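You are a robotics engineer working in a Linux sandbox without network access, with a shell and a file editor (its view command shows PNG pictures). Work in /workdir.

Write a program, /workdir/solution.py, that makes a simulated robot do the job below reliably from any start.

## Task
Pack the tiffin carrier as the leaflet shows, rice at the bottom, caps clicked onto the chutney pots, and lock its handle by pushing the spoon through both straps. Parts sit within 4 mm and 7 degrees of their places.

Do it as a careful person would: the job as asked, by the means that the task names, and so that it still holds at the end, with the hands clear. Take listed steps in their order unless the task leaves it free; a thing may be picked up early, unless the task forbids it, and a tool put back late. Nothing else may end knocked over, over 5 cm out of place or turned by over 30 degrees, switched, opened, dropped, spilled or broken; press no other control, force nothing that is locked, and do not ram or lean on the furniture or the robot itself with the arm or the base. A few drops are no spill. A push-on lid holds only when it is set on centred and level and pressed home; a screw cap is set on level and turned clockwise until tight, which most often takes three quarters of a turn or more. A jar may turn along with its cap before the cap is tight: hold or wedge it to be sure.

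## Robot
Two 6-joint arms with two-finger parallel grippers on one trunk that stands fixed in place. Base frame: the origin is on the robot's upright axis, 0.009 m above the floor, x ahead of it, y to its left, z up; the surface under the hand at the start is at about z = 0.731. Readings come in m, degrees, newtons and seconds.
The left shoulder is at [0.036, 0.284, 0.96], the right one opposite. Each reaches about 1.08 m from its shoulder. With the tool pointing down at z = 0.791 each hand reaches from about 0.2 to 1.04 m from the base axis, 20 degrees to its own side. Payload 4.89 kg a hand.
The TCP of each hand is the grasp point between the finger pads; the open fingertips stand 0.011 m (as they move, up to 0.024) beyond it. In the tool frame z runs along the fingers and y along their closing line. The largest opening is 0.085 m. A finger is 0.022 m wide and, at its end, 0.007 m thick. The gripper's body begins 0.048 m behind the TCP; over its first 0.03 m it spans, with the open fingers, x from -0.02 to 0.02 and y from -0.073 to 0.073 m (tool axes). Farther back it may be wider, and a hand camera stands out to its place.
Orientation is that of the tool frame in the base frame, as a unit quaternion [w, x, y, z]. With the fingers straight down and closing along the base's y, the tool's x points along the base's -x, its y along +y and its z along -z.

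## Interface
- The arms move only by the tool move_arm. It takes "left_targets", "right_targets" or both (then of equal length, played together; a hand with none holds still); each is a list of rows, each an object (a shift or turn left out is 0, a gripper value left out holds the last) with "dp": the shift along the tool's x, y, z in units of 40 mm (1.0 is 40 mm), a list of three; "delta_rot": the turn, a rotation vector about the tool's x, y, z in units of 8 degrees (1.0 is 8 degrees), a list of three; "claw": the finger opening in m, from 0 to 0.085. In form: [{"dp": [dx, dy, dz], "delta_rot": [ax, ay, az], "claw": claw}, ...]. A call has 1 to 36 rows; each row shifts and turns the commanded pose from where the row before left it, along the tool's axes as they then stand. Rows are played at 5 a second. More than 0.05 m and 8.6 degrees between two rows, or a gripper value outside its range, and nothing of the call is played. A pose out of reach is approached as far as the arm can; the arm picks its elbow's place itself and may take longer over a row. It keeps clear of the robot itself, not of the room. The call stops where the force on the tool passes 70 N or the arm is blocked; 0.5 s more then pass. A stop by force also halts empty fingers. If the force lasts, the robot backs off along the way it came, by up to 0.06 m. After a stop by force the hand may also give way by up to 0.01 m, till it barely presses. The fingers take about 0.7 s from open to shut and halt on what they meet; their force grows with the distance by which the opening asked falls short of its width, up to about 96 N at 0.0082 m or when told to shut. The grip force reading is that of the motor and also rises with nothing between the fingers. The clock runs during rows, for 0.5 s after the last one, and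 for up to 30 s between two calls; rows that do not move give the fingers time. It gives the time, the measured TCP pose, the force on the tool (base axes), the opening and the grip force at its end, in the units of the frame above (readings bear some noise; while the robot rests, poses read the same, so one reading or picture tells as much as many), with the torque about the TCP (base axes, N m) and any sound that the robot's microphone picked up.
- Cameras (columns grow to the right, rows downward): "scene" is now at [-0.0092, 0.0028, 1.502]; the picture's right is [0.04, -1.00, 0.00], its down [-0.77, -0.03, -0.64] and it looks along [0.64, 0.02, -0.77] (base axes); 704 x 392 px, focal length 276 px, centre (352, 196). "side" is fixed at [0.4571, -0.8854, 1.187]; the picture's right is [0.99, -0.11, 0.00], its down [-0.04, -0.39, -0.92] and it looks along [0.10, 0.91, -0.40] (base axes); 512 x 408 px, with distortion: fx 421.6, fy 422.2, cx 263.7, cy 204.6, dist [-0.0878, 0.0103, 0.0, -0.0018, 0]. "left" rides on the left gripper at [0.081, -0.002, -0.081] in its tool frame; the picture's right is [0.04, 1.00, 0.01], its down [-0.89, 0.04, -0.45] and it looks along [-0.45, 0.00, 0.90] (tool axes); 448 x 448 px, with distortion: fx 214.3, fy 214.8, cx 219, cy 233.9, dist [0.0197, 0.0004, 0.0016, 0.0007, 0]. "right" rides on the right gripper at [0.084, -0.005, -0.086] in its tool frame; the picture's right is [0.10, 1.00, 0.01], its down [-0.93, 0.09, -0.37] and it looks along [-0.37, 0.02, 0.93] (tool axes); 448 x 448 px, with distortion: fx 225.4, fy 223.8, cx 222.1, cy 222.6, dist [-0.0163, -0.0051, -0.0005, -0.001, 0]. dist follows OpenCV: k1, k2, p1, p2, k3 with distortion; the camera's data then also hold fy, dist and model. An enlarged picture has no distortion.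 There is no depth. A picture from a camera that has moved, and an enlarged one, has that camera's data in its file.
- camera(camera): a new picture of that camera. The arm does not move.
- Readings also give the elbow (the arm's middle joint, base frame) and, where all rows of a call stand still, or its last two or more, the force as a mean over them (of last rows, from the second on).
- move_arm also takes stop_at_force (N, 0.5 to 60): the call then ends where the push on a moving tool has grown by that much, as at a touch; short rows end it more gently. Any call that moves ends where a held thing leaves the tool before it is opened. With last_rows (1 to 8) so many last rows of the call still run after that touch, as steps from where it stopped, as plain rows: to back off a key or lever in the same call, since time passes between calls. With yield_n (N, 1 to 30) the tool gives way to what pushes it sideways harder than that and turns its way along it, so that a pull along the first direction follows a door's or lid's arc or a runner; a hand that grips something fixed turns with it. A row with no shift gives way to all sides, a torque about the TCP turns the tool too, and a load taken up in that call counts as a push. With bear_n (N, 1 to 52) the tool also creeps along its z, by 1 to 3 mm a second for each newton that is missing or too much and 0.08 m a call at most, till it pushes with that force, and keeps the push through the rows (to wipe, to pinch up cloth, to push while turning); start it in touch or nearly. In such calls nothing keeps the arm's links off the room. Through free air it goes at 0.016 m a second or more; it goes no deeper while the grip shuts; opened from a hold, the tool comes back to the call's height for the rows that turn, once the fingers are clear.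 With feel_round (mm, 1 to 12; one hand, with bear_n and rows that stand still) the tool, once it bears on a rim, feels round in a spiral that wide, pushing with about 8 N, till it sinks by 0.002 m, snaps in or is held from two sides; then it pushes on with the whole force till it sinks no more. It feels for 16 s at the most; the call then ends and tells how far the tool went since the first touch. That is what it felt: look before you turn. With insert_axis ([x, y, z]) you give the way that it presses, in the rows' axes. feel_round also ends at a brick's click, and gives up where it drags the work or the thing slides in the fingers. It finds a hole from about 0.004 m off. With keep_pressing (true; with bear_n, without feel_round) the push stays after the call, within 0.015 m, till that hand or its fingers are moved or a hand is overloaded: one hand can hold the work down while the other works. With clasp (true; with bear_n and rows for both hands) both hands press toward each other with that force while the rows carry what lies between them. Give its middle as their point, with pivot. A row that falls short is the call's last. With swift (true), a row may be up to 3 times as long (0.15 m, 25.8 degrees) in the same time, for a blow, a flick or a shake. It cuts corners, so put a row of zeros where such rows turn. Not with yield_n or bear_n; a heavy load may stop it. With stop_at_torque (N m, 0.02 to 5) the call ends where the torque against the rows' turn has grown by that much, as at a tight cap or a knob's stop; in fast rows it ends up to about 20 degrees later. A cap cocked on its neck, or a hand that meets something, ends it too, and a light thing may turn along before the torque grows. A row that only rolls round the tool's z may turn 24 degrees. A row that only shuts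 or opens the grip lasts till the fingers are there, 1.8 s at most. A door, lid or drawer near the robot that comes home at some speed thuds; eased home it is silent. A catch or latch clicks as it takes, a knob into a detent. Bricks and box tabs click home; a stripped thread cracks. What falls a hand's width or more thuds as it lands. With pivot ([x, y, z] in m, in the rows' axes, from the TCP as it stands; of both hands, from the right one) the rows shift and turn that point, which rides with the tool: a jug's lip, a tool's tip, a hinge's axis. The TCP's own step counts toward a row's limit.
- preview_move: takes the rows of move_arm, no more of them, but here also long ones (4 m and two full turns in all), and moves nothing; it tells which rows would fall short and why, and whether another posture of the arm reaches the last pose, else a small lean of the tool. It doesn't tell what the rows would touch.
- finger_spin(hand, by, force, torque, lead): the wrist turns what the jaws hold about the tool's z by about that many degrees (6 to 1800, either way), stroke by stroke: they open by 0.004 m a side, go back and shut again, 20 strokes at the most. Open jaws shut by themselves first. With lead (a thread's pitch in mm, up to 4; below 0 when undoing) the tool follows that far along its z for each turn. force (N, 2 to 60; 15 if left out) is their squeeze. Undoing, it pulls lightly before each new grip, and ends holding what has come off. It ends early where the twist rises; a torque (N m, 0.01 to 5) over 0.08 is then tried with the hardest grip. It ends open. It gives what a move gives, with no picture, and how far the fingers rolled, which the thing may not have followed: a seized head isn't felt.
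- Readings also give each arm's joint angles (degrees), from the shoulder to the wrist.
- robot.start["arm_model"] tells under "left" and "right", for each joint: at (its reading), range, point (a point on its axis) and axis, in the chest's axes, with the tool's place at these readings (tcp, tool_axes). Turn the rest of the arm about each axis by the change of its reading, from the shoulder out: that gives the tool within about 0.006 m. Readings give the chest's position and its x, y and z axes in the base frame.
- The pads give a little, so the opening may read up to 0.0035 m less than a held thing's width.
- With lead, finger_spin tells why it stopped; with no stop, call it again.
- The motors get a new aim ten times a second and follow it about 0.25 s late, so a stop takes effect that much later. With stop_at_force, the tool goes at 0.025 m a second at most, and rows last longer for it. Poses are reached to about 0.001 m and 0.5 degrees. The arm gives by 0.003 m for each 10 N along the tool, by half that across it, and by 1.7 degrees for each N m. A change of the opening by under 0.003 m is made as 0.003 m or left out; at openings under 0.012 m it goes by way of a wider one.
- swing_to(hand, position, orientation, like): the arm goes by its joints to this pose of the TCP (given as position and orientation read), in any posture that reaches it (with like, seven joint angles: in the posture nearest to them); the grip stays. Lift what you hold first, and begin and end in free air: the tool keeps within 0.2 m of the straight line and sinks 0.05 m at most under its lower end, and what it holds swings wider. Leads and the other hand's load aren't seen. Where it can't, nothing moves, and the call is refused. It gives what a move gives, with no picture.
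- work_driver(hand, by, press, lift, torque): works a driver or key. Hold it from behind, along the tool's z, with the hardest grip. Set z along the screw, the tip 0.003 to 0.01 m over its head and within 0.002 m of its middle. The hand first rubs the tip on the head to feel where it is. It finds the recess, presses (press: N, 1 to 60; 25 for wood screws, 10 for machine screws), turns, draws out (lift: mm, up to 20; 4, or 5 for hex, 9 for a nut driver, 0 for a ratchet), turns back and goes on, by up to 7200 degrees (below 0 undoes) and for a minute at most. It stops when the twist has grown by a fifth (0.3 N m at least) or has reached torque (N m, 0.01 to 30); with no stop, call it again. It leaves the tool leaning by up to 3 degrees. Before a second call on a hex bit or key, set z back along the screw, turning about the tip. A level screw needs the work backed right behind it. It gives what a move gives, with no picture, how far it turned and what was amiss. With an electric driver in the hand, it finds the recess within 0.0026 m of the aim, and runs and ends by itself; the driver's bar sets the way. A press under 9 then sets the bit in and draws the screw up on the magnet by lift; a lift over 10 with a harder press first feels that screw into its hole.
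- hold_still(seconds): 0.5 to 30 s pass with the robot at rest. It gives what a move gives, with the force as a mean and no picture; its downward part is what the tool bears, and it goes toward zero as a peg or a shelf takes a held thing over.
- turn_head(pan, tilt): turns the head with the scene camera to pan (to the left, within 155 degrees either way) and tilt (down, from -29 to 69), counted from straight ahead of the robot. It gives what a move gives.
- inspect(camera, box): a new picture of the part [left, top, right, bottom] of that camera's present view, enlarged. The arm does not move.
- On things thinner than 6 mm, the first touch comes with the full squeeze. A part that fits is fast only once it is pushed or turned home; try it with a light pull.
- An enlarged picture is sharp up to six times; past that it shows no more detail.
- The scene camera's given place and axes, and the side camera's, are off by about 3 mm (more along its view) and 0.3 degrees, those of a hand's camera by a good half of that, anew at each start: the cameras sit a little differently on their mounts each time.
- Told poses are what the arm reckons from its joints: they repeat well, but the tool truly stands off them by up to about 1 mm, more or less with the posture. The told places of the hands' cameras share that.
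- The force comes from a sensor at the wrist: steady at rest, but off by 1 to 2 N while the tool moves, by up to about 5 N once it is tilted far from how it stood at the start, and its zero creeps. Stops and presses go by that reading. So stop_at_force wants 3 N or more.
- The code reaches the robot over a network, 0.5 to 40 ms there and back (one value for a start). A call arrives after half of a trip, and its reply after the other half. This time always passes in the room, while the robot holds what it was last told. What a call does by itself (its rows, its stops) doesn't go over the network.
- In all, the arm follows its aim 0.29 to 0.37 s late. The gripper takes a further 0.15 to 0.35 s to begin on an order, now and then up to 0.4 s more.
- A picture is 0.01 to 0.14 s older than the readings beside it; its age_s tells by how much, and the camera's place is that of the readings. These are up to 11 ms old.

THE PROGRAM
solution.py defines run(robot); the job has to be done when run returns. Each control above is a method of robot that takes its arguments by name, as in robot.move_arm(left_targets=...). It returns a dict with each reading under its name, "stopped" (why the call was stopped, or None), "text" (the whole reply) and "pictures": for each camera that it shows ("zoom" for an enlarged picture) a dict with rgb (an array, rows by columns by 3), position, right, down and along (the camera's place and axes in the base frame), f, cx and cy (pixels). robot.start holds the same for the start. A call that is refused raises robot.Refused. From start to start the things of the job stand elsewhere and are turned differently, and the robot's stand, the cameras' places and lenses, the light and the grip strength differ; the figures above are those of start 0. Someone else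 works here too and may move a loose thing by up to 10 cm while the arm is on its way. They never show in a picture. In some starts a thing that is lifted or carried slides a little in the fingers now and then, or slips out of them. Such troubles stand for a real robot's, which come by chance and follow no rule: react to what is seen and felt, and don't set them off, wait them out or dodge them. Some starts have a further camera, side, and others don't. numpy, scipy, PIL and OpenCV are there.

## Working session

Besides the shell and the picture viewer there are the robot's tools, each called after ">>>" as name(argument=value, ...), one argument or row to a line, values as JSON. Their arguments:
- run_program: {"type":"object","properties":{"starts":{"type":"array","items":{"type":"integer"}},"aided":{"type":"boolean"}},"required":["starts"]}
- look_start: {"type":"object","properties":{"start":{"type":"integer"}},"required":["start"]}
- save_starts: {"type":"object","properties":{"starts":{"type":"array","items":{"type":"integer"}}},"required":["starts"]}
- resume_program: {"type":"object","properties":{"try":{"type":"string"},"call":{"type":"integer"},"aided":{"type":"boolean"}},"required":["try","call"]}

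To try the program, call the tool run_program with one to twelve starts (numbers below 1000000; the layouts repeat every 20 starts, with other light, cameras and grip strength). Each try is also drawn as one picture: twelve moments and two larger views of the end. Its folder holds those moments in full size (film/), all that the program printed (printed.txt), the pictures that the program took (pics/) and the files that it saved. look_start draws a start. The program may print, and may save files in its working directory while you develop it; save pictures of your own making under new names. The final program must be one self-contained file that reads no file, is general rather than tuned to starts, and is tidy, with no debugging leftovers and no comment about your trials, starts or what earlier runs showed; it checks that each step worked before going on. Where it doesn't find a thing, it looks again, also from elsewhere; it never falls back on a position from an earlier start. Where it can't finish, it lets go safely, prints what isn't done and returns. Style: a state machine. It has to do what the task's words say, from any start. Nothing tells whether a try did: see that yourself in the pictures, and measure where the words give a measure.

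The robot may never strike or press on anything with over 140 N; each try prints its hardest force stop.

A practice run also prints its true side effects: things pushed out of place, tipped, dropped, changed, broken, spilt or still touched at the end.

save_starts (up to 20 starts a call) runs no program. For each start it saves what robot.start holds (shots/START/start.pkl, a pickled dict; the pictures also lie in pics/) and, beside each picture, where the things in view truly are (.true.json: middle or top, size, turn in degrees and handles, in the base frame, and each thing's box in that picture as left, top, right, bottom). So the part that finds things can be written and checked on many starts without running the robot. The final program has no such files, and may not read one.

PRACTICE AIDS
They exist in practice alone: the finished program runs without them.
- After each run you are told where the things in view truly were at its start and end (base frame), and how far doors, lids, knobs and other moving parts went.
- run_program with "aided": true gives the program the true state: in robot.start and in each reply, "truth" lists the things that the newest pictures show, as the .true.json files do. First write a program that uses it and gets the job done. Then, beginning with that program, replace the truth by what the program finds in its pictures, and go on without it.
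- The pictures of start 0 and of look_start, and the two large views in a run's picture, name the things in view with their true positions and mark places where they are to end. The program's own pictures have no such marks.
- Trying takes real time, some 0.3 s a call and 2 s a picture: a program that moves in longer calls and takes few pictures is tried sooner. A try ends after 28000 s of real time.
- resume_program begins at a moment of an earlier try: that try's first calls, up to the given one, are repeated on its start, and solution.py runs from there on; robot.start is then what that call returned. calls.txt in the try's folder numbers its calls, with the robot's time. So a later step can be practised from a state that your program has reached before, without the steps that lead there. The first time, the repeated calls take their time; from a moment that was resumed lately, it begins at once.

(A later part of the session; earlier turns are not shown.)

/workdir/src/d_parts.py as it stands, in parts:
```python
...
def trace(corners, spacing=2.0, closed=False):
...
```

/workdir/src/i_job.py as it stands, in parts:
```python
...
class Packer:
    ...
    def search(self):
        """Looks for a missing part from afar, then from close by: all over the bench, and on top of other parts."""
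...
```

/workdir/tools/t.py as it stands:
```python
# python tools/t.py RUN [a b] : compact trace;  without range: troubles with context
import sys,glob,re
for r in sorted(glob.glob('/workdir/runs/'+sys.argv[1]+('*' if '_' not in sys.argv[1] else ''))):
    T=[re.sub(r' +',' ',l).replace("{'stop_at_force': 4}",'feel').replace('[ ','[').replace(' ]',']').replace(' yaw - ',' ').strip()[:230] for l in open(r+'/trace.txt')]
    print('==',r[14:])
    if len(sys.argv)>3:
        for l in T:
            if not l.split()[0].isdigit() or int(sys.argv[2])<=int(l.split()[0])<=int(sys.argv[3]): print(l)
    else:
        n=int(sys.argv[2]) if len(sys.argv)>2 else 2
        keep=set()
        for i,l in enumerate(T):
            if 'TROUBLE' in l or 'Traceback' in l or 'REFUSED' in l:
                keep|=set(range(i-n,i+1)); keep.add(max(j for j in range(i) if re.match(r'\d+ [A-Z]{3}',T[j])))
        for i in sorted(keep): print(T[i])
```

>>> run_program(
  starts=[10,11,12,14,57,113,115,116,118,119,34,38],
  aided=true,
)

```text
start 10: the program ran to its end; ended at 1320 s after 679 calls; force stops 0; side effects: none; picture: runs/062_start10/film.png
truly, at the start (base frame, m): lemon rice tin middle [0.557, -0.229, 0.776], turned -36.0 degrees; quartered tiffin tin middle [0.747, 0.193, 0.776], turned -54.0 degrees; green lined tiffin tin middle [0.559, 0.211, 0.776], turned -14.0 degrees; small idli middle [0.49, 0.41, 0.752], turned -42.0 degrees; small idli middle [0.584, 0.352, 0.763], turned -118.0 degrees; small idli middle [0.7, -0.318, 0.763], turned -58.0 degrees; small idli middle [0.725, 0.414, 0.752], turned -102.0 degrees; chutney pot middle [0.532, -0.327, 0.766], turned 87.0 degrees; laddu middle [0.663, 0.137, 0.769], turned 59.0 degrees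; chutney pot middle [0.698, 0.325, 0.766], turned 178.0 degrees; laddu middle [0.482, -0.032, 0.757], turned 68.0 degrees; tiffin lid middle [0.723, -0.193, 0.761], turned 28.0 degrees; tiffin carrier handle middle [0.61, -0.008, 0.781], turned -101.0 degrees; long locking spoon middle [0.544, -0.002, 0.766], turned -95.0 degrees; blue pot cap middle [0.637, -0.344, 0.758], turned -49.0 degrees; blue pot cap middle [0.797, -0.374, 0.758], turned -49.0 degrees
truly, at the end (base frame, m): lemon rice tin middle [0.731, 0.005, 0.78], turned -89.0 degrees; quartered tiffin tin middle [0.731, 0.006, 0.824], turned -89.0 degrees; green lined tiffin tin middle [0.73, 0.007, 0.869], turned -89.0 degrees; small idli middle [0.704, -0.021, 0.816], turned 141.0 degrees; small idli middle [0.757, -0.018, 0.816], turned -41.0 degrees; small idli middle [0.758, 0.033, 0.816], turned 168.0 degrees; small idli middle [0.703, 0.033, 0.816], turned -56.0 degrees; chutney pot middle [0.763, 0.008, 0.863], turned 59.0 degrees; laddu middle [0.729, 0.045, 0.865], turned 74.0 degrees; chutney pot middle [0.698, 0.005, 0.863], turned -90.0 degrees; laddu middle [0.731, -0.033, 0.865], turned 160.0 degrees; tiffin lid middle [0.73, 0.007, 0.898], turned 44.0 degrees; tiffin carrier handle middle [0.731, 0.005, 0.936], turned -89.0 degrees; long locking spoon middle [0.731, -0.013, 0.913], turned -89.0 degrees; blue pot cap middle [0.763, 0.008, 0.876], turned -33.0 degrees; blue pot cap middle [0.698, 0.005, 0.876], turned 42.0 degrees
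idli 3: it has moved
The tiffin carrier is packed and locked.
real 1165 s, cpu 68 s, calls 680

start 11: the program ran to its end; ended at 1373 s after 716 calls; force stops 0; side effects: none; picture: runs/062_start11/film.png
truly, at the start (base frame, m): lemon rice tin middle [0.619, -0.161, 0.779], turned 62.0 degrees; quartered tiffin tin middle [0.577, 0.194, 0.779], turned -65.0 degrees; green lined tiffin tin middle [0.739, 0.205, 0.779], turned -87.0 degrees; small idli middle [0.592, -0.334, 0.766], turned -52.0 degrees; small idli middle [0.796, 0.447, 0.755], turned -78.0 degrees; small idli middle [0.694, 0.431, 0.755], turned -113.0 degrees; small idli middle [0.618, 0.371, 0.766], turned 149.0 degrees; chutney pot middle [0.51, 0.345, 0.769], turned 40.0 degrees; laddu middle [0.677, 0.106, 0.771], turned -110.0 degrees; chutney pot middle [0.727, -0.297, 0.769], turned -11.0 degrees; laddu middle [0.475, 0.047, 0.758], turned 110.0 degrees; tiffin lid middle [0.778, -0.187, 0.764], turned -101.0 degrees; tiffin carrier handle middle [0.617, 0.037, 0.783], turned -60.0 degrees; long locking spoon middle [0.566, 0.013, 0.768], turned -72.0 degrees; blue pot cap middle [0.659, -0.329, 0.761], turned -85.0 degrees; blue pot cap middle [0.929, -0.228, 0.749], turned -84.0 degrees
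truly, at the end (base frame, m): lemon rice tin middle [0.749, 0.03, 0.783], turned 96.0 degrees; quartered tiffin tin middle [0.749, 0.028, 0.826], turned -85.0 degrees; green lined tiffin tin middle [0.749, 0.03, 0.87], turned -84.0 degrees; small idli middle [0.72, 0.053, 0.818], turned -105.0 degrees; small idli middle [0.725, -0.001, 0.818], turned 60.0 degrees; small idli middle [0.773, 0.058, 0.818], turned -154.0 degrees; small idli middle [0.775, 0.006, 0.818], turned -143.0 degrees; chutney pot middle [0.716, 0.026, 0.864], turned 76.0 degrees; laddu middle [0.744, 0.069, 0.867], turned 46.0 degrees; chutney pot middle [0.78, 0.033, 0.864], turned -50.0 degrees; laddu middle [0.753, -0.008, 0.867], turned -155.0 degrees; tiffin lid middle [0.749, 0.031, 0.899], turned -80.0 degrees; tiffin carrier handle middle [0.75, 0.03, 0.936], turned -84.0 degrees; long locking spoon middle [0.751, 0.012, 0.914], turned -85.0 degrees; blue pot cap middle [0.716, 0.026, 0.877], turned -34.0 degrees; blue pot cap middle [0.78, 0.033, 0.877], turned -94.0 degrees
quartered tin: it has moved
laddu 2: it was set aside for a better grip
The tiffin carrier is packed and locked.
real 1241 s, cpu 72 s, calls 717

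start 12: the program ran to its end; ended at 1396 s after 744 calls; force stops 0; side effects: none; picture: runs/062_start12/film.png
truly, at the start (base frame, m): lemon rice tin middle [0.503, -0.169, 0.78], turned -46.0 degrees; quartered tiffin tin middle [0.661, 0.253, 0.78], turned -80.0 degrees; green lined tiffin tin middle [0.467, 0.246, 0.78], turned -10.0 degrees; small idli middle [0.601, 0.444, 0.758], turned -95.0 degrees; small idli middle [0.57, 0.378, 0.767], turned 21.0 degrees; small idli middle [0.382, 0.394, 0.762], turned 55.0 degrees; small idli middle [0.671, 0.415, 0.767], turned -115.0 degrees; chutney pot middle [0.456, -0.313, 0.77], turned -92.0 degrees; laddu middle [0.562, 0.161, 0.772], turned 59.0 degrees; chutney pot middle [0.665, -0.322, 0.77], turned -110.0 degrees; laddu middle [0.561, -0.087, 0.772], turned -175.0 degrees; tiffin lid middle [0.664, -0.184, 0.765], turned 86.0 degrees; tiffin carrier handle middle [0.528, 0.025, 0.784], turned 105.0 degrees; long locking spoon middle [0.448, 0.027, 0.769], turned -94.0 degrees; blue pot cap middle [0.539, -0.294, 0.762], turned -7.0 degrees; blue pot cap middle [0.823, -0.208, 0.75], turned 148.0 degrees
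truly, at the end (base frame, m): lemon rice tin middle [0.644, 0.038, 0.784], turned -87.0 degrees; quartered tiffin tin middle [0.645, 0.04, 0.829], turned -86.0 degrees; green lined tiffin tin middle [0.645, 0.04, 0.873], turned -87.0 degrees; small idli middle [0.615, 0.065, 0.82], turned -54.0 degrees; small idli middle [0.672, 0.016, 0.82], turned 109.0 degrees; small idli middle [0.62, 0.01, 0.82], turned 109.0 degrees; small idli middle [0.67, 0.069, 0.82], turned -22.0 degrees; chutney pot middle [0.678, 0.041, 0.867], turned -133.0 degrees; laddu middle [0.641, 0.078, 0.87], turned 139.0 degrees; chutney pot middle [0.612, 0.037, 0.867], turned -46.0 degrees; laddu middle [0.647, -0.001, 0.87], turned -172.0 degrees; tiffin lid middle [0.645, 0.039, 0.903], turned 105.0 degrees; tiffin carrier handle middle [0.645, 0.037, 0.941], turned -87.0 degrees; long locking spoon middle [0.646, 0.019, 0.918], turned -87.0 degrees; blue pot cap middle [0.612, 0.037, 0.881], turned -4.0 degrees; blue pot cap middle [0.678, 0.041, 0.881], turned 121.0 degrees
idli 3: the fingers didn't get hold of it
idli 4: the fingers didn't get hold of it
The tiffin carrier is packed and locked.
real 1221 s, cpu 73 s, calls 745

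start 14: the program ran to its end; ended at 1326 s after 692 calls; force stops 0; side effects: none; picture: runs/062_start14/film.png
truly, at the start (base frame, m): lemon rice tin middle [0.76, 0.164, 0.776], turned -164.0 degrees; quartered tiffin tin middle [0.532, -0.257, 0.776], turned 9.0 degrees; green lined tiffin tin middle [0.558, 0.177, 0.776], turned -41.0 degrees; small idli middle [0.515, 0.279, 0.762], turned -79.0 degrees; small idli middle [0.642, -0.407, 0.762], turned -31.0 degrees; small idli middle [0.459, -0.363, 0.762], turned 65.0 degrees; small idli middle [0.633, 0.377, 0.757], turned 123.0 degrees; chutney pot middle [0.82, 0.265, 0.765], turned -111.0 degrees; laddu middle [0.667, 0.048, 0.768], turned 74.0 degrees; chutney pot middle [0.652, 0.275, 0.765], turned 46.0 degrees; laddu middle [0.634, -0.155, 0.768], turned 29.0 degrees; tiffin lid middle [0.704, -0.265, 0.76], turned 54.0 degrees; tiffin carrier handle middle [0.582, -0.046, 0.78], turned 95.0 degrees; long locking spoon middle [0.522, -0.022, 0.765], turned -84.0 degrees; blue pot cap middle [0.56, -0.383, 0.757], turned 58.0 degrees; blue pot cap middle [0.833, -0.334, 0.745], turned -119.0 degrees
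truly, at the end (base frame, m): lemon rice tin middle [0.715, -0.043, 0.78], turned -96.0 degrees; quartered tiffin tin middle [0.715, -0.042, 0.825], turned -96.0 degrees; green lined tiffin tin middle [0.715, -0.04, 0.871], turned -96.0 degrees; small idli middle [0.69, -0.011, 0.816], turned -71.0 degrees; small idli middle [0.739, -0.07, 0.816], turned 123.0 degrees; small idli middle [0.747, -0.017, 0.816], turned -30.0 degrees; small idli middle [0.687, -0.067, 0.816], turned -68.0 degrees; chutney pot middle [0.749, -0.044, 0.865], turned 4.0 degrees; laddu middle [0.71, -0.082, 0.867], turned 40.0 degrees; chutney pot middle [0.682, -0.038, 0.865], turned -107.0 degrees; laddu middle [0.72, 0.0, 0.867], turned 10.0 degrees; tiffin lid middle [0.717, -0.042, 0.901], turned 48.0 degrees; tiffin carrier handle middle [0.715, -0.043, 0.94], turned -96.0 degrees; long locking spoon middle [0.711, -0.062, 0.916], turned -95.0 degrees; blue pot cap middle [0.682, -0.038, 0.878], turned 112.0 degrees; blue pot cap middle [0.749, -0.044, 0.878], turned -95.0 degrees
idli 4: it doesn't sit right
idli 4: it doesn't sit right
pot 2: it has moved
The tiffin carrier is packed and locked.
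real 1187 s, cpu 71 s, calls 693

start 57: the program ran to its end; ended at 1712 s after 937 calls; force stops 0; side effects: none; picture: runs/062_start57/film.png
truly, at the start (base frame, m): lemon rice tin middle [0.562, -0.203, 0.78], turned -103.0 degrees; quartered tiffin tin middle [0.551, 0.199, 0.78], turned 7.0 degrees; green lined tiffin tin middle [0.736, 0.215, 0.78], turned 95.0 degrees; small idli middle [0.493, 0.316, 0.767], turned -94.0 degrees; small idli middle [0.594, 0.379, 0.767], turned -137.0 degrees; small idli middle [0.679, 0.32, 0.767], turned -89.0 degrees; small idli middle [0.516, -0.333, 0.767], turned 24.0 degrees; chutney pot middle [0.779, 0.32, 0.77], turned -81.0 degrees; laddu middle [0.558, 0.338, 0.773], turned -107.0 degrees; chutney pot middle [0.699, -0.328, 0.77], turned 146.0 degrees; laddu middle [0.462, -0.054, 0.761], turned -91.0 degrees; tiffin lid middle [0.727, -0.227, 0.765], turned 155.0 degrees; tiffin carrier handle middle [0.596, 0.025, 0.785], turned -99.0 degrees; long locking spoon middle [0.531, -0.009, 0.77], turned -79.0 degrees; blue pot cap middle [0.614, -0.316, 0.762], turned 39.0 degrees; blue pot cap middle [0.874, -0.318, 0.75], turned -103.0 degrees
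truly, at the end (base frame, m): lemon rice tin middle [0.724, 0.0, 0.784], turned -90.0 degrees; quartered tiffin tin middle [0.725, -0.001, 0.83], turned 90.0 degrees; green lined tiffin tin middle [0.723, -0.001, 0.875], turned 90.0 degrees; small idli middle [0.697, 0.027, 0.821], turned -141.0 degrees; small idli middle [0.697, -0.029, 0.821], turned 71.0 degrees; small idli middle [0.752, 0.028, 0.821], turned 180.0 degrees; small idli middle [0.751, -0.029, 0.821], turned 0.0 degrees; chutney pot middle [0.688, -0.001, 0.869], turned -171.0 degrees; laddu middle [0.724, 0.039, 0.872], turned -91.0 degrees; chutney pot middle [0.755, -0.001, 0.869], turned -154.0 degrees; laddu middle [0.468, -0.54, 0.721], turned -138.0 degrees; tiffin lid middle [0.727, -0.227, 0.765], turned 155.0 degrees; tiffin carrier handle middle [0.596, 0.025, 0.785], turned -99.0 degrees; long locking spoon middle [0.516, -0.048, 0.769], turned -52.0 degrees; blue pot cap middle [0.688, -0.001, 0.883], turned 119.0 degrees; blue pot cap middle [0.755, -0.001, 0.883], turned -132.0 degrees
laddu 2: it was set aside for a better grip
laddu 2: it isn't where it was last seen
laddu 2: it was set aside for a better grip
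laddu 2: it slipped out of the fingers
laddu 2: it isn't where it was last seen
laddu 2: it is nowhere to be seen
laddu 2: it is nowhere to be seen
laddu 2: it is nowhere to be seen
laddu 2: it is nowhere to be seen
laddu 2: it is nowhere to be seen
laddu 2: it is nowhere to be seen
laddu 2: it is nowhere to be seen
Not done: laddu 2, lid, handle, spoon
real 1610 s, cpu 122 s, calls 938

start 113: the program ran to its end; ended at 1312 s after 766 calls; force stops 0; side effects: none; picture: runs/062_start113/film.png
truly, at the start (base frame, m): lemon rice tin middle [0.476, -0.242, 0.772], turned 23.0 degrees; quartered tiffin tin middle [0.689, 0.145, 0.772], turned -45.0 degrees; green lined tiffin tin middle [0.526, 0.121, 0.772], turned 6.0 degrees; small idli middle [0.462, 0.323, 0.754], turned -169.0 degrees; small idli middle [0.427, -0.356, 0.759], turned -58.0 degrees; small idli middle [0.712, 0.276, 0.759], turned 158.0 degrees; small idli middle [0.622, -0.401, 0.759], turned -95.0 degrees; chutney pot middle [0.563, 0.279, 0.762], turned 102.0 degrees; laddu middle [0.588, 0.014, 0.764], turned 168.0 degrees; chutney pot middle [0.647, 0.264, 0.762], turned -19.0 degrees; laddu middle [0.394, -0.072, 0.753], turned -47.0 degrees; tiffin lid middle [0.626, -0.281, 0.757], turned 0.0 degrees; tiffin carrier handle middle [0.522, -0.067, 0.776], turned 84.0 degrees; long locking spoon middle [0.447, -0.061, 0.761], turned -98.0 degrees; blue pot cap middle [0.491, -0.412, 0.754], turned 99.0 degrees; blue pot cap middle [0.774, -0.375, 0.743], turned 122.0 degrees
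truly, at the end (base frame, m): lemon rice tin middle [0.634, -0.077, 0.775], turned 86.0 degrees; quartered tiffin tin middle [0.634, -0.076, 0.818], turned -95.0 degrees; green lined tiffin tin middle [0.635, -0.077, 0.86], turned -95.0 degrees; small idli middle [0.606, -0.098, 0.809], turned 0.0 degrees; small idli middle [0.662, -0.052, 0.809], turned 162.0 degrees; small idli middle [0.61, -0.048, 0.809], turned -116.0 degrees; small idli middle [0.656, -0.102, 0.809], turned 81.0 degrees; chutney pot middle [0.611, 0.042, 0.762], turned -160.0 degrees; laddu middle [0.587, 0.014, 0.764], turned 169.0 degrees; chutney pot middle [0.666, -0.079, 0.855], turned -100.0 degrees; laddu middle [0.394, -0.072, 0.753], turned -47.0 degrees; tiffin lid middle [0.626, -0.281, 0.757], turned 0.0 degrees; tiffin carrier handle middle [0.522, -0.067, 0.776], turned 84.0 degrees; long locking spoon middle [0.447, -0.061, 0.761], turned -98.0 degrees; blue pot cap middle [0.491, -0.412, 0.754], turned 99.0 degrees; blue pot cap middle [0.774, -0.375, 0.743], turned 122.0 degrees
pot 2: it slipped
pot 2: it isn't where it was last seen
pot 2: it is nowhere to be seen
pot 2: it is nowhere to be seen
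pot 2: it is nowhere to be seen
pot 2: it is nowhere to be seen
pot 2: it is nowhere to be seen
pot 2: it is nowhere to be seen
pot 2: it is nowhere to be seen
pot 2: it is nowhere to be seen
pot 2: it is nowhere to be seen
pot 2: it is nowhere to be seen
Not done: pot 2, cap 1, cap 2, laddu 1, laddu 2, lid, handle, spoon
real 1135 s, cpu 121 s, calls 767

start 115: the program ran to its end; ended at 1327 s after 688 calls; force stops 0; side effects: none; picture: runs/062_start115/film.png
truly, at the start (base frame, m): lemon rice tin middle [0.712, 0.121, 0.776], turned 134.0 degrees; quartered tiffin tin middle [0.535, 0.107, 0.776], turned -93.0 degrees; green lined tiffin tin middle [0.494, -0.28, 0.776], turned 88.0 degrees; small idli middle [0.662, 0.324, 0.751], turned 5.0 degrees; small idli middle [0.719, 0.232, 0.763], turned 10.0 degrees; small idli middle [0.754, 0.278, 0.763], turned 105.0 degrees; small idli middle [0.844, 0.254, 0.751], turned -141.0 degrees; chutney pot middle [0.446, -0.417, 0.765], turned -25.0 degrees; laddu middle [0.633, 0.04, 0.768], turned 147.0 degrees; chutney pot middle [0.597, -0.431, 0.765], turned 122.0 degrees; laddu middle [0.596, -0.21, 0.768], turned 15.0 degrees; tiffin lid middle [0.692, -0.305, 0.761], turned 71.0 degrees; tiffin carrier handle middle [0.536, -0.087, 0.78], turned 84.0 degrees; long locking spoon middle [0.494, -0.079, 0.765], turned -96.0 degrees; blue pot cap middle [0.533, -0.447, 0.757], turned 152.0 degrees; blue pot cap middle [0.727, -0.418, 0.757], turned 161.0 degrees
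truly, at the end (base frame, m): lemon rice tin middle [0.684, -0.096, 0.779], turned 83.0 degrees; quartered tiffin tin middle [0.685, -0.095, 0.824], turned -96.0 degrees; green lined tiffin tin middle [0.685, -0.095, 0.868], turned 83.0 degrees; small idli middle [0.709, -0.126, 0.815], turned 49.0 degrees; small idli middle [0.661, -0.064, 0.815], turned 95.0 degrees; small idli middle [0.712, -0.073, 0.815], turned 129.0 degrees; small idli middle [0.657, -0.117, 0.815], turned -103.0 degrees; chutney pot middle [0.652, -0.092, 0.863], turned -78.0 degrees; laddu middle [0.68, -0.136, 0.865], turned 155.0 degrees; chutney pot middle [0.717, -0.1, 0.863], turned 175.0 degrees; laddu middle [0.689, -0.055, 0.865], turned -7.0 degrees; tiffin lid middle [0.684, -0.096, 0.898], turned 109.0 degrees; tiffin carrier handle middle [0.684, -0.096, 0.936], turned 83.0 degrees; long locking spoon middle [0.682, -0.115, 0.913], turned -97.0 degrees; blue pot cap middle [0.652, -0.092, 0.876], turned 175.0 degrees; blue pot cap middle [0.717, -0.1, 0.876], turned -146.0 degrees
idli 1: it doesn't sit right
pot 1: it has moved
The tiffin carrier is packed and locked.
real 1213 s, cpu 70 s, calls 689

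start 116: the program ran to its end; ended at 1331 s after 710 calls; force stops 0; side effects: none; picture: runs/062_start116/film.png
truly, at the start (base frame, m): lemon rice tin middle [0.598, 0.154, 0.782], turned 96.0 degrees; quartered tiffin tin middle [0.454, 0.175, 0.782], turned -102.0 degrees; green lined tiffin tin middle [0.407, -0.196, 0.782], turned -152.0 degrees; small idli middle [0.369, 0.386, 0.76], turned 85.0 degrees; small idli middle [0.545, -0.321, 0.77], turned -139.0 degrees; small idli middle [0.499, 0.387, 0.759], turned 19.0 degrees; small idli middle [0.708, 0.338, 0.759], turned 33.0 degrees; chutney pot middle [0.365, -0.348, 0.772], turned 152.0 degrees; laddu middle [0.498, 0.083, 0.775], turned -101.0 degrees; chutney pot middle [0.565, 0.296, 0.772], turned -98.0 degrees; laddu middle [0.51, -0.104, 0.775], turned -49.0 degrees; tiffin lid middle [0.557, -0.219, 0.768], turned -2.0 degrees; tiffin carrier handle middle [0.441, -0.017, 0.786], turned 87.0 degrees; long locking spoon middle [0.386, -0.01, 0.772], turned -83.0 degrees; blue pot cap middle [0.44, -0.32, 0.765], turned 109.0 degrees; blue pot cap middle [0.696, -0.451, 0.753], turned 55.0 degrees
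truly, at the end (base frame, m): lemon rice tin middle [0.573, -0.019, 0.786], turned 88.0 degrees; quartered tiffin tin middle [0.573, -0.02, 0.829], turned -93.0 degrees; green lined tiffin tin middle [0.572, -0.021, 0.871], turned -93.0 degrees; small idli middle [0.544, -0.044, 0.82], turned 9.0 degrees; small idli middle [0.601, 0.004, 0.82], turned -158.0 degrees; small idli middle [0.596, -0.046, 0.82], turned 61.0 degrees; small idli middle [0.548, 0.007, 0.82], turned -30.0 degrees; chutney pot middle [0.603, -0.022, 0.866], turned -29.0 degrees; laddu middle [0.571, -0.058, 0.868], turned -120.0 degrees; chutney pot middle [0.542, -0.019, 0.866], turned -51.0 degrees; laddu middle [0.574, 0.018, 0.868], turned -7.0 degrees; tiffin lid middle [0.573, -0.02, 0.9], turned -5.0 degrees; tiffin carrier handle middle [0.573, -0.02, 0.936], turned 87.0 degrees; long locking spoon middle [0.572, -0.038, 0.914], turned -93.0 degrees; blue pot cap middle [0.542, -0.019, 0.878], turned 106.0 degrees; blue pot cap middle [0.603, -0.022, 0.878], turned 70.0 degrees
pot 1: it slipped
pot 1: it has moved
pot 2: it isn't where it was last seen
The tiffin carrier is packed and locked.
real 1176 s, cpu 81 s, calls 711

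start 118: the program ran to its end; ended at 1246 s after 658 calls; force stops 0; side effects: none; picture: runs/062_start118/film.png
truly, at the start (base frame, m): lemon rice tin middle [0.596, 0.262, 0.768], turned -23.0 degrees; quartered tiffin tin middle [0.423, -0.158, 0.768], turned 80.0 degrees; green lined tiffin tin middle [0.418, 0.198, 0.768], turned -70.0 degrees; small idli middle [0.344, 0.432, 0.744], turned -21.0 degrees; small idli middle [0.442, 0.445, 0.744], turned -10.0 degrees; small idli middle [0.396, -0.306, 0.755], turned 29.0 degrees; small idli middle [0.642, 0.409, 0.751], turned -95.0 degrees; chutney pot middle [0.5, 0.385, 0.758], turned -115.0 degrees; laddu middle [0.333, 0.003, 0.749], turned 96.0 degrees; chutney pot middle [0.57, -0.254, 0.758], turned -21.0 degrees; laddu middle [0.567, 0.175, 0.76], turned -76.0 degrees; tiffin lid middle [0.599, -0.16, 0.754], turned -42.0 degrees; tiffin carrier handle middle [0.461, 0.015, 0.772], turned 104.0 degrees; long locking spoon middle [0.391, 0.032, 0.758], turned -72.0 degrees; blue pot cap middle [0.478, -0.296, 0.75], turned -172.0 degrees; blue pot cap middle [0.659, -0.295, 0.75], turned 56.0 degrees
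truly, at the end (base frame, m): lemon rice tin middle [0.568, 0.05, 0.772], turned -86.0 degrees; quartered tiffin tin middle [0.569, 0.051, 0.814], turned 95.0 degrees; green lined tiffin tin middle [0.568, 0.051, 0.857], turned -85.0 degrees; small idli middle [0.54, 0.074, 0.806], turned 28.0 degrees; small idli middle [0.593, 0.079, 0.806], turned -45.0 degrees; small idli middle [0.596, 0.029, 0.806], turned 166.0 degrees; small idli middle [0.545, 0.022, 0.806], turned 150.0 degrees; chutney pot middle [0.536, 0.047, 0.851], turned 115.0 degrees; laddu middle [0.57, 0.012, 0.854], turned -169.0 degrees; chutney pot middle [0.599, 0.053, 0.851], turned 44.0 degrees; laddu middle [0.565, 0.089, 0.854], turned 168.0 degrees; tiffin lid middle [0.568, 0.05, 0.885], turned -22.0 degrees; tiffin carrier handle middle [0.569, 0.049, 0.921], turned 95.0 degrees; long locking spoon middle [0.569, 0.032, 0.899], turned -86.0 degrees; blue pot cap middle [0.536, 0.047, 0.864], turned -167.0 degrees; blue pot cap middle [0.599, 0.053, 0.864], turned 76.0 degrees
The tiffin carrier is packed and locked.
real 1163 s, cpu 70 s, calls 659

start 119: the program ran to its end; ended at 1376 s after 683 calls; force stops 0; side effects: none; picture: runs/062_start119/film.png
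truly, at the start (base frame, m): lemon rice tin middle [0.506, -0.144, 0.783], turned 83.0 degrees; quartered tiffin tin middle [0.447, 0.266, 0.783], turned 52.0 degrees; green lined tiffin tin middle [0.615, 0.315, 0.783], turned 147.0 degrees; small idli middle [0.372, 0.368, 0.77], turned -151.0 degrees; small idli middle [0.45, -0.285, 0.77], turned 121.0 degrees; small idli middle [0.44, 0.479, 0.761], turned -145.0 degrees; small idli middle [0.667, 0.42, 0.77], turned -80.0 degrees; chutney pot middle [0.555, 0.405, 0.773], turned 78.0 degrees; laddu middle [0.538, 0.183, 0.776], turned -35.0 degrees; chutney pot middle [0.636, -0.263, 0.773], turned -4.0 degrees; laddu middle [0.565, -0.04, 0.776], turned 152.0 degrees; tiffin lid middle [0.669, -0.122, 0.768], turned 80.0 degrees; tiffin carrier handle middle [0.515, 0.054, 0.788], turned 102.0 degrees; long locking spoon middle [0.436, 0.057, 0.77], turned 119.0 degrees; blue pot cap middle [0.531, -0.286, 0.765], turned 161.0 degrees; blue pot cap middle [0.728, -0.215, 0.765], turned -21.0 degrees
truly, at the end (base frame, m): lemon rice tin middle [0.626, 0.086, 0.787], turned 96.0 degrees; quartered tiffin tin middle [0.626, 0.086, 0.832], turned 96.0 degrees; green lined tiffin tin middle [0.626, 0.085, 0.877], turned 96.0 degrees; small idli middle [0.655, 0.065, 0.823], turned -55.0 degrees; small idli middle [0.653, 0.116, 0.823], turned 3.0 degrees; small idli middle [0.602, 0.055, 0.823], turned 169.0 degrees; small idli middle [0.596, 0.112, 0.823], turned 148.0 degrees; chutney pot middle [0.592, 0.08, 0.871], turned -6.0 degrees; laddu middle [0.631, 0.044, 0.874], turned -29.0 degrees; chutney pot middle [0.659, 0.089, 0.871], turned 78.0 degrees; laddu middle [0.621, 0.124, 0.874], turned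 127.0 degrees; tiffin lid middle [0.626, 0.087, 0.907], turned 116.0 degrees; tiffin carrier handle middle [0.626, 0.085, 0.945], turned 96.0 degrees; long locking spoon middle [0.628, 0.066, 0.922], turned -84.0 degrees; blue pot cap middle [0.592, 0.08, 0.885], turned 168.0 degrees; blue pot cap middle [0.659, 0.089, 0.885], turned 16.0 degrees
quartered tin: it has moved
The tiffin carrier is packed and locked.
real 1233 s, cpu 71 s, calls 684

start 34: the program ran to its end; ended at 1236 s after 657 calls; force stops 0; side effects: none; picture: runs/062_start34/film.png
truly, at the start (base frame, m): lemon rice tin middle [0.76, 0.164, 0.776], turned -164.0 degrees; quartered tiffin tin middle [0.532, -0.257, 0.776], turned 9.0 degrees; green lined tiffin tin middle [0.558, 0.177, 0.776], turned -41.0 degrees; small idli middle [0.515, 0.279, 0.762], turned -79.0 degrees; small idli middle [0.642, -0.407, 0.762], turned -31.0 degrees; small idli middle [0.459, -0.363, 0.762], turned 65.0 degrees; small idli middle [0.633, 0.377, 0.757], turned 123.0 degrees; chutney pot middle [0.82, 0.265, 0.765], turned -111.0 degrees; laddu middle [0.667, 0.048, 0.768], turned 74.0 degrees; chutney pot middle [0.652, 0.275, 0.765], turned 46.0 degrees; laddu middle [0.634, -0.155, 0.768], turned 29.0 degrees; tiffin lid middle [0.704, -0.265, 0.76], turned 54.0 degrees; tiffin carrier handle middle [0.582, -0.046, 0.78], turned 95.0 degrees; long locking spoon middle [0.522, -0.022, 0.765], turned -84.0 degrees; blue pot cap middle [0.56, -0.383, 0.757], turned 58.0 degrees; blue pot cap middle [0.833, -0.334, 0.745], turned -119.0 degrees
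truly, at the end (base frame, m): lemon rice tin middle [0.714, -0.042, 0.78], turned -96.0 degrees; quartered tiffin tin middle [0.714, -0.043, 0.825], turned 84.0 degrees; green lined tiffin tin middle [0.714, -0.042, 0.871], turned -96.0 degrees; small idli middle [0.745, -0.017, 0.816], turned -120.0 degrees; small idli middle [0.737, -0.072, 0.816], turned 0.0 degrees; small idli middle [0.689, -0.011, 0.816], turned 29.0 degrees; small idli middle [0.684, -0.066, 0.816], turned -105.0 degrees; chutney pot middle [0.68, -0.04, 0.865], turned 139.0 degrees; laddu middle [0.71, -0.083, 0.867], turned 37.0 degrees; chutney pot middle [0.746, -0.046, 0.865], turned 116.0 degrees; laddu middle [0.719, -0.001, 0.867], turned 9.0 degrees; tiffin lid middle [0.715, -0.042, 0.901], turned 48.0 degrees; tiffin carrier handle middle [0.714, -0.042, 0.94], turned -96.0 degrees; long locking spoon middle [0.712, -0.06, 0.916], turned -96.0 degrees; blue pot cap middle [0.746, -0.046, 0.879], turned 52.0 degrees; blue pot cap middle [0.68, -0.04, 0.879], turned -96.0 degrees
The tiffin carrier is packed and locked.
real 1119 s, cpu 63 s, calls 658

start 38: the program ran to its end; ended at 1342 s after 724 calls; force stops 0; side effects: none; picture: runs/062_start38/film.png
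truly, at the start (base frame, m): lemon rice tin middle [0.596, 0.262, 0.768], turned -23.0 degrees; quartered tiffin tin middle [0.423, -0.158, 0.768], turned 80.0 degrees; green lined tiffin tin middle [0.418, 0.198, 0.768], turned -70.0 degrees; small idli middle [0.344, 0.43, 0.744], turned -22.0 degrees; small idli middle [0.443, 0.438, 0.744], turned -12.0 degrees; small idli middle [0.396, -0.306, 0.755], turned 29.0 degrees; small idli middle [0.643, 0.409, 0.75], turned -95.0 degrees; chutney pot middle [0.5, 0.385, 0.758], turned -115.0 degrees; laddu middle [0.333, 0.003, 0.75], turned 96.0 degrees; chutney pot middle [0.57, -0.254, 0.758], turned -21.0 degrees; laddu middle [0.567, 0.175, 0.76], turned -76.0 degrees; tiffin lid middle [0.599, -0.16, 0.754], turned -42.0 degrees; tiffin carrier handle middle [0.461, 0.015, 0.772], turned 104.0 degrees; long locking spoon middle [0.391, 0.032, 0.758], turned -72.0 degrees; blue pot cap middle [0.478, -0.296, 0.75], turned -172.0 degrees; blue pot cap middle [0.659, -0.295, 0.75], turned 56.0 degrees
truly, at the end (base frame, m): lemon rice tin middle [0.568, 0.048, 0.772], turned -86.0 degrees; quartered tiffin tin middle [0.568, 0.049, 0.814], turned 94.0 degrees; green lined tiffin tin middle [0.569, 0.048, 0.857], turned -86.0 degrees; small idli middle [0.593, 0.077, 0.806], turned -48.0 degrees; small idli middle [0.539, 0.072, 0.806], turned -142.0 degrees; small idli middle [0.597, 0.025, 0.806], turned -29.0 degrees; small idli middle [0.545, 0.019, 0.806], turned -64.0 degrees; chutney pot middle [0.537, 0.045, 0.851], turned -66.0 degrees; laddu middle [0.572, 0.011, 0.853], turned -172.0 degrees; chutney pot middle [0.601, 0.049, 0.851], turned 43.0 degrees; laddu middle [0.566, 0.087, 0.853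], turned 63.0 degrees; tiffin lid middle [0.57, 0.049, 0.885], turned -22.0 degrees; tiffin carrier handle middle [0.569, 0.05, 0.921], turned 95.0 degrees; long locking spoon middle [0.57, 0.033, 0.899], turned -86.0 degrees; blue pot cap middle [0.537, 0.045, 0.864], turned 177.0 degrees; blue pot cap middle [0.601, 0.049, 0.864], turned 75.0 degrees
idli 4: it doesn't sit right
handle: it slipped
spoon: it slipped
The tiffin carrier is packed and locked.
real 1211 s, cpu 75 s, calls 725
```

```bash
cd /workdir; grep -n "LOOK laddu 2" runs/062_start57/trace.txt | head; python tools/t.py 062_start57 520 720 | cut -c1-200
```

```text
446: 528 LOOK laddu 2 left
468: 552 LOOK laddu 2 right
474: 565 LOOK laddu 2 left
494: 587 LOOK laddu 2 left
520: 614 LOOK laddu 2 left
== 062_start57
521 l feel [722.9 40.2 889.7] F [0.3, -0.1, -0.5] w 34.0 g 0.5
522 l claw 36.3 [723. 40.4 889.7] F [0.2, 0.1, -0.2] w 36.4 g 0.2
524 CHECK laddu 1
528 #126 remeasure green tin q 0.83 [722.5 -0.5 850.3] d [0.1 0. -0.7] yaw 90.4 tilt 0.0 | err [-0.5 0.5 -0.2] yaw 0.4 tilt* 0
528 #127 remeasure straps q 0.84 [723.5 -1.5 756.9] d [-0. -0. 0.] yaw 90.3 tilt 0.0
528 #128 check laddu q 0.89 [723. 39.5 855.1] d [0.3 -0.6 0.] yaw 90.4 tilt 0.0 | err [-1. 0.5 0.1] tilt* 0
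528 LOOK laddu 2 left
534 #129 look spoon q 0.91 [530.8 -8.5 767.9] d [-7.9 1.3 11.1] yaw -79.2 tilt 0.0 | err [-0.2 0.5 0.9] yaw -0.2 tilt* 0
534 #130 look laddu q 0.80 [478.9 -53.3 757.] d [23.8 0.2 0.1] yaw -176.9 tilt 75.0 | err [0.5 -0.2 0.4] tilt* 72
534 PLAN laddu 2
534 cost 0.42 [460. -54.3 774.7] yaw 3 pitch -25.0 roll 0.0 way [0. 0. 45.] cpu 0.6
534 TAKE laddu 2 right
537 #131 take laddu q 0.77 [479. -53.3 757.9] d [0.2 0. 0.9] yaw -176.9 tilt 75.0 | err [0.6 -0.1 1.3] tilt* 72
538 r feel [460. -54.3 807.2] F [1.1, 0.7, 1.2] w 43.6 g 0.1
539 r feel [459.9 -53.4 775.6] F [1.3, 0.0, 1.1] w 43.6 g 0.1
540 r claw 36.4 [459.9 -53.4 775.6] F [1.0, -0.2, 1.3] w 36.8 g 0.1
541 r claw 33.2 [459.9 -53.4 775.6] F [1.2, -0.4, 1.3] w 34.0 g 0.3
542 r [459.9 -53.4 775.6] F [1.0, -0.1, 1.0] w 34.0 g 0.3
543 r [459.9 -53.4 775.6] F [1.0, -0.2, 1.4] w 34.0 g 0.5
544 r {'stop_at_force': 5} [460.2 -53.8 819.7] F [1.4, -0.2, 0.4] w 34.0 g 0.2
545 #132 measure_load laddu q 0.92 [475.1 -52.5 800.3] d [-4.2 0.2 -1.7] yaw -177.3 tilt 74.9 | err [-4.3 -0.4 3.7] tilt* 72
546 SET_ASIDE laddu 2
547 r [556.6 161.5 985.3] F [2.6, -1.5, 1.4] w 33.6 g 0.1 ['heard: thud']
549 r feel [555.7 162.1 802.6] F [2.3, -1.4, 2.3] w 33.6 g 0.0
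550 r feel [555.7 162.4 782.2] F [2.4, -1.0, 2.0] w 33.6 g 0.0
551 r claw 36.3 [555.8 162.4 782.4] F [2.6, -1.2, 1.7] w 36.8 g 0.0
552 !! TROUBLE it was set aside for a better grip
552 RECOVER laddu 2
552 LOOK laddu 2 right
558 #133 look laddu q 0.00 [549.7 195.2 767.7] d [-12.8 20.1 4.5] yaw 75.7 tilt 0.0 | err [-183.3 -166.8 13.7] tilt* 112
558 !! TROUBLE it isn't where it was last seen
558 RECOVER laddu 2
558 SEARCH laddu 2
565 parts 4
565 LOOK laddu 2 left
569 #134 look laddu q 0.75 [738.6 375.8 779.2] d [12.7 21.5 22.3] yaw -112.7 tilt 115.0 | err [-0.3 -0.4 1.] tilt* 112
569 PLAN laddu 2
569 cost 0.40 [730.2 355.7 785.9] yaw 67 pitch -41.0 roll -0.0 way [0. 0. 45.] cpu 0.2
569 TAKE laddu 2 left
572 #135 take laddu q 0.91 [739. 375.6 779.8] d [0.4 -0.2 0.7] yaw -112.7 tilt 115.0 | err [0.1 -0.6 1.7] tilt* 112
573 l feel [730.3 355. 818.8] F [0.3, -0.5, 1.6] w 43.6 g 0.2
574 l feel [730.7 355.1 787.4] F [0.2, -0.6, 1.1] w 43.6 g 0.0
575 l claw 36.4 [730.7 355.1 787.4] F [0.3, -0.1, 1.0] w 36.4 g 0.0
576 l claw 33.2 [730.7 355.1 787.4] F [0.4, -0.3, 0.9] w 34.0 g 0.2
577 l [730.7 355.1 787.4] F [0.4, -0.5, 0.9] w 34.0 g 0.7
578 l [730.7 355.1 787.4] F [0.3, -0.6, 0.9] w 34.0 g 0.6
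579 l {'stop_at_force': 5} [730.1 355.2 831.3] F [0.3, -0.6, -0.1] w 34.0 g 0.3
580 #136 measure_load laddu q 0.88 [738.8 375.5 823.6] d [0.2 -0.2 -0.2] yaw -112.5 tilt 114.9 | err [-0.1 -0.8 1.4] tilt* 112
581 SET_ASIDE laddu 2
584 l feel [562.2 187.4 800.4] F [-1.1, 1.2, -0.9] w 34.0 g 1.0
585 l feel [562.1 187.3 780.7] F [-1.3, 1.0, -0.9] w 34.0 g 1.3
586 l claw 36.3 [562.1 187.3 780.7] F [-1.2, 1.1, -0.7] w 36.8 g 0.1
587 !! TROUBLE it was set aside for a better grip
587 RECOVER laddu 2
587 LOOK laddu 2 left
591 #137 look laddu q 0.92 [562.6 173. 755.8] d [0.2 -2.6 -4.1] yaw -89.3 tilt 0.0 | err [-0.4 0. -0.2] tilt* 0
591 PLAN laddu 2
591 cost 1.24 [564.7 174.3 785.9] yaw -149 pitch -10.0 roll 0.0 way [0. 0. 45.] cpu 3.6
591 TAKE laddu 2 left
594 #138 take laddu q 0.88 [562.3 173.2 756.6] d [-0.4 0.2 0.7] yaw -89.3 tilt 0.0 | err [-0.7 0.2 0.6] tilt* 0
595 l feel [563.8 175. 818.4] F [0.0, 0.0, -0.3] w 43.6 g 0.1
596 l feel [563.9 174.8 786.7] F [-0.1, -0.1, 0.1] w 43.6 g 0.0
597 l claw 36.4 [563.9 174.7 786.7] F [-0.1, -0.2, -0.3] w 36.8 g 0.0
598 l claw 33.2 [563.9 174.7 786.7] F [0.0, -0.1, -0.2] w 34.0 g 0.4
599 l [563.9 174.7 786.7] F [0.1, -0.1, -0.2] w 34.0 g 0.4
600 l [563.9 174.7 786.7] F [0.1, -0.3, -0.2] w 34.0 g 0.3
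601 l {'stop_at_force': 5} [564.5 174.7 830.7] F [0.2, -0.1, -1.3] w 34.0 g 0.2
602 #139 measure_load laddu q 0.95 [562. 173.8 800.8] d [-0.6 0.1 0.3] yaw -89.4 tilt 0.2 | err [-1. -0.3 0.8] tilt* 0
603 AIM laddu 2
604 l [778.9 -69.5 1008.6] F [-0.3, 0.2, -0.1] w 33.6 g 0.0 ['heard: thud']
608 #140 measure_load laddu q 0.00 [681. -67.5 979.] d [-0. -0. -0.] yaw -29.6 tilt 10.0 | err [-43. -109.4 123.8] tilt* 0
609 l [681.4 -70.1 1008.8] F [0.4, 0.0, -0.3] w 33.6 g 0.2
610 l [681.4 -70.1 1008.8] F [0.3, 0.0, -0.5] w 33.6 g 0.1
610 !! TROUBLE it slipped out of the fingers
610 cost 1.14 [723.7 -44.2 889.2] yaw -90 pitch -0.0 roll -0.0 way [0. 0. 53.1] cpu 0.2
610 RECOVER laddu 2
611 #141 measure_load laddu q 0.00 [681.1 -67.5 978.9] d [-0. -0. -0.] yaw -29.6 tilt 10.0 | err [-42.9 -109.4 123.7] tilt* 0
612 l [681.4 -70.1 1008.8] F [0.0, -0.3, -0.4] w 33.6 g 0.1
613 l [681.4 -70.1 1008.8] F [0.2, -0.2, -0.4] w 33.6 g 0.1
614 l claw 36.3 [681.4 -70.1 1008.8] F [0.2, -0.2, -0.3] w 36.8 g 0.0
614 LOOK laddu 2 left
620 #142 look handle q 0.76 [595.7 25.6 757.3] d [0.3 0.3 0.5] yaw 81.4 tilt 0.0 | err [-0.3 0.6 1.3] yaw 0.4 tilt* 0
620 #143 look laddu q 0.01 [688.9 -61.5 727.1] d [7.8 6. -29.7] yaw -29.6 tilt 0.0 | err [-98.1 -89.5 24.1] tilt* 180
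620 !! TROUBLE it isn't where it was last seen
620 RECOVER laddu 2
620 SEARCH laddu 2
665 !! TROUBLE it is nowhere to be seen
665 parts 3
665 RECOVER laddu 2
665 SEARCH laddu 2
710 !! TROUBLE it is nowhere to be seen
710 parts 3
710 RECOVER laddu 2
710 SEARCH laddu 2
```

```bash
cd /workdir && cat > tmp/lg.py <<'EOF'
import re,glob,sys,numpy as np
kind=sys.argv[1]
rows=[]
for r in sorted(glob.glob('runs/0[2-6]*/trace.txt')):
    if int(r[5:8])<27: continue
    L=open(r).read().split('\n')
    slips=[l for l in L if 'TROUBLE' in l and 'slipp' in l]
    for i,l in enumerate(L):
        if re.match(r' *\d+ TAKE '+kind,l):
            claws=[];gs=[];j=i+1;res='?';after=[];lifted=False
            while j<len(L):
                m=L[j]
                if re.match(r' *\d+ (CHECK)',m): res='ok';break
                if 'thud' in m: res='THUD';break
                if 'TROUBLE' in m: res=m.split('TROUBLE')[1][:30];break
                g=re.search(r'w ([\d.]+) g ([\d.]+)',m); c=re.search(r'claw ([\d.]+)',m)
                if "'stop_at_force': 5" in m: lifted=True
                if g and not lifted:
                    if c: claws.append(float(c[1])); gs.append([])
                    if gs: gs[-1].append(float(g[2]))
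                elif g and not c: after.append(float(g[2]))
                j+=1
            if len(gs)>1: rows.append((np.mean(gs[-1]+after[:1]),r[5:-10],claws[1::2],gs[1::2],after,res,len(slips)))
rows.sort()
for x in rows:
    if x[0]<float(sys.argv[2]) or x[5]!='ok' or len(x[2])>1: print('%.2f'%x[0],*x[1:])
print(len(rows),np.percentile([x[0] for x in rows],[5,10,25,50,75,90,95,100]))
EOF
python tmp/lg.py laddu 0.5 | cut -c1-170
```

```text
0.33 062_start57 [33.2] [[0.3, 0.3, 0.5]] [0.2] THUD 1
0.33 062_start57 [33.2] [[0.4, 0.4, 0.3]] [0.2] THUD 1
0.40 032_start46 [32.2] [[0.4, 0.4, 0.8]] [0.0, 0.4] ok 0
0.42 032_start45 [32.0] [[0.4, 0.5, 0.6]] [0.2, 0.6] ok 0
0.43 034_start89 [33.4] [[0.2, 0.8, 0.3]] [0.4, 0.4] ok 0
0.43 049_start140 [31.4] [[0.4, 0.7]] [0.2, 0.8, 0.1] ok 0
0.43 054_start183 [31.9] [[0.8, 0.3]] [0.2, 0.8, 0.4, 0.1] ok 0
0.45 034_start83 [31.9] [[0.5, 0.5, 0.5]] [0.3, 1.0] ok 0
0.45 062_start57 [33.2] [[0.2, 0.7, 0.6]] [0.3, 1.0, 1.3]  it was set aside for a better 1
0.45 034_start66 [32.2] [[0.6, 0.2, 0.4]] [0.6, 0.6] ok 0
0.45 052_start169 [33.4] [[0.8, 0.1, 0.8]] [0.1, 0.4, 0.4, 0.7] ok 0
0.47 049_start140 [31.4] [[0.5, 0.7]] [0.2, 0.1, 0.8] ok 0
0.47 034_start84 [32.2] [[0.9, 0.4]] [0.1, 0.2] ok 0
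0.47 062_start14 [33.3] [[0.5, 0.8]] [0.1, 1.0, 0.4, 0.2] ok 0
0.50 055_start204 [32.3] [[0.6, 0.7]] [0.2, 0.4, 0.4, 0.5] ok 0
0.63 060_start17 [33.2] [[0.9, 0.6]] [0.4, 1.2, 0.3]  it was set aside for a better 0
0.90 061_start57 [33.2] [[0.9, 1.0]] [0.8, 0.8, 0.5]  it was set aside for a better 0
1.00 062_start11 [31.8] [[1.0, 1.0]] [1.0, 0.8]  it was set aside for a better 0
1.03 034_start89 [33.4, 33.1] [[0.1, 0.3, 0.2], [0.9, 1.3]] [0.9, 1.3] ok 0
1.03 049_start146 [32.3, 32.0] [[0.3, 0.1, 0.3], [1.0, 1.1]] [1.0, 1.5, 1.4] ok 0
1.10 051_start160 [31.3, 30.9] [[0.0, 0.1, 0.3], [1.4]] [0.8, 1.0, 1.3, 0.7] ok 0
1.35 052_start164 [32.3, 31.9] [[0.3, 0.5, 0.1], [1.6]] [1.1, 1.1, 1.1, 1.6] ok 1
1.50 027_start9 [33.4, 33.1] [[0.3, 0.4, 0.1], [1.3]] [1.7, 1.0] ok 0
1.55 027_start8 [31.7] [[1.7]] [1.4]  the hand can't get it to its  0
1.75 054_start188 [31.8, 31.5] [[0.0, 0.3, 0.4], [2.0]] [1.5, 2.0, 1.7, 1.7] ok 0
1.80 027_start8 [31.7, 31.3] [[0.3, 0.4, 0.3], [2.0]] [1.6, 1.9] ok 0
1.85 049_start146 [32.3, 32.0] [[0.1, 0.4, 0.3], [1.4]] [2.3, 1.9, 1.4] ok 0
1.85 028_start26 [32.2] [[1.9]] [1.8, 1.6]  it was set aside for a better 0
2.30 059_start11 [31.9] [[2.6]] [2.0, 2.5, 2.1]  it was set aside for a better 0
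2.50 052_start140 [31.5, 31.1] [[0.0, 0.1, 0.0], [2.6]] [2.4, 2.3, 2.2, 2.4] ok 0
200 [0.45       0.6        0.89166667 1.25       1.65       2.05
 2.25       2.85      ]
```

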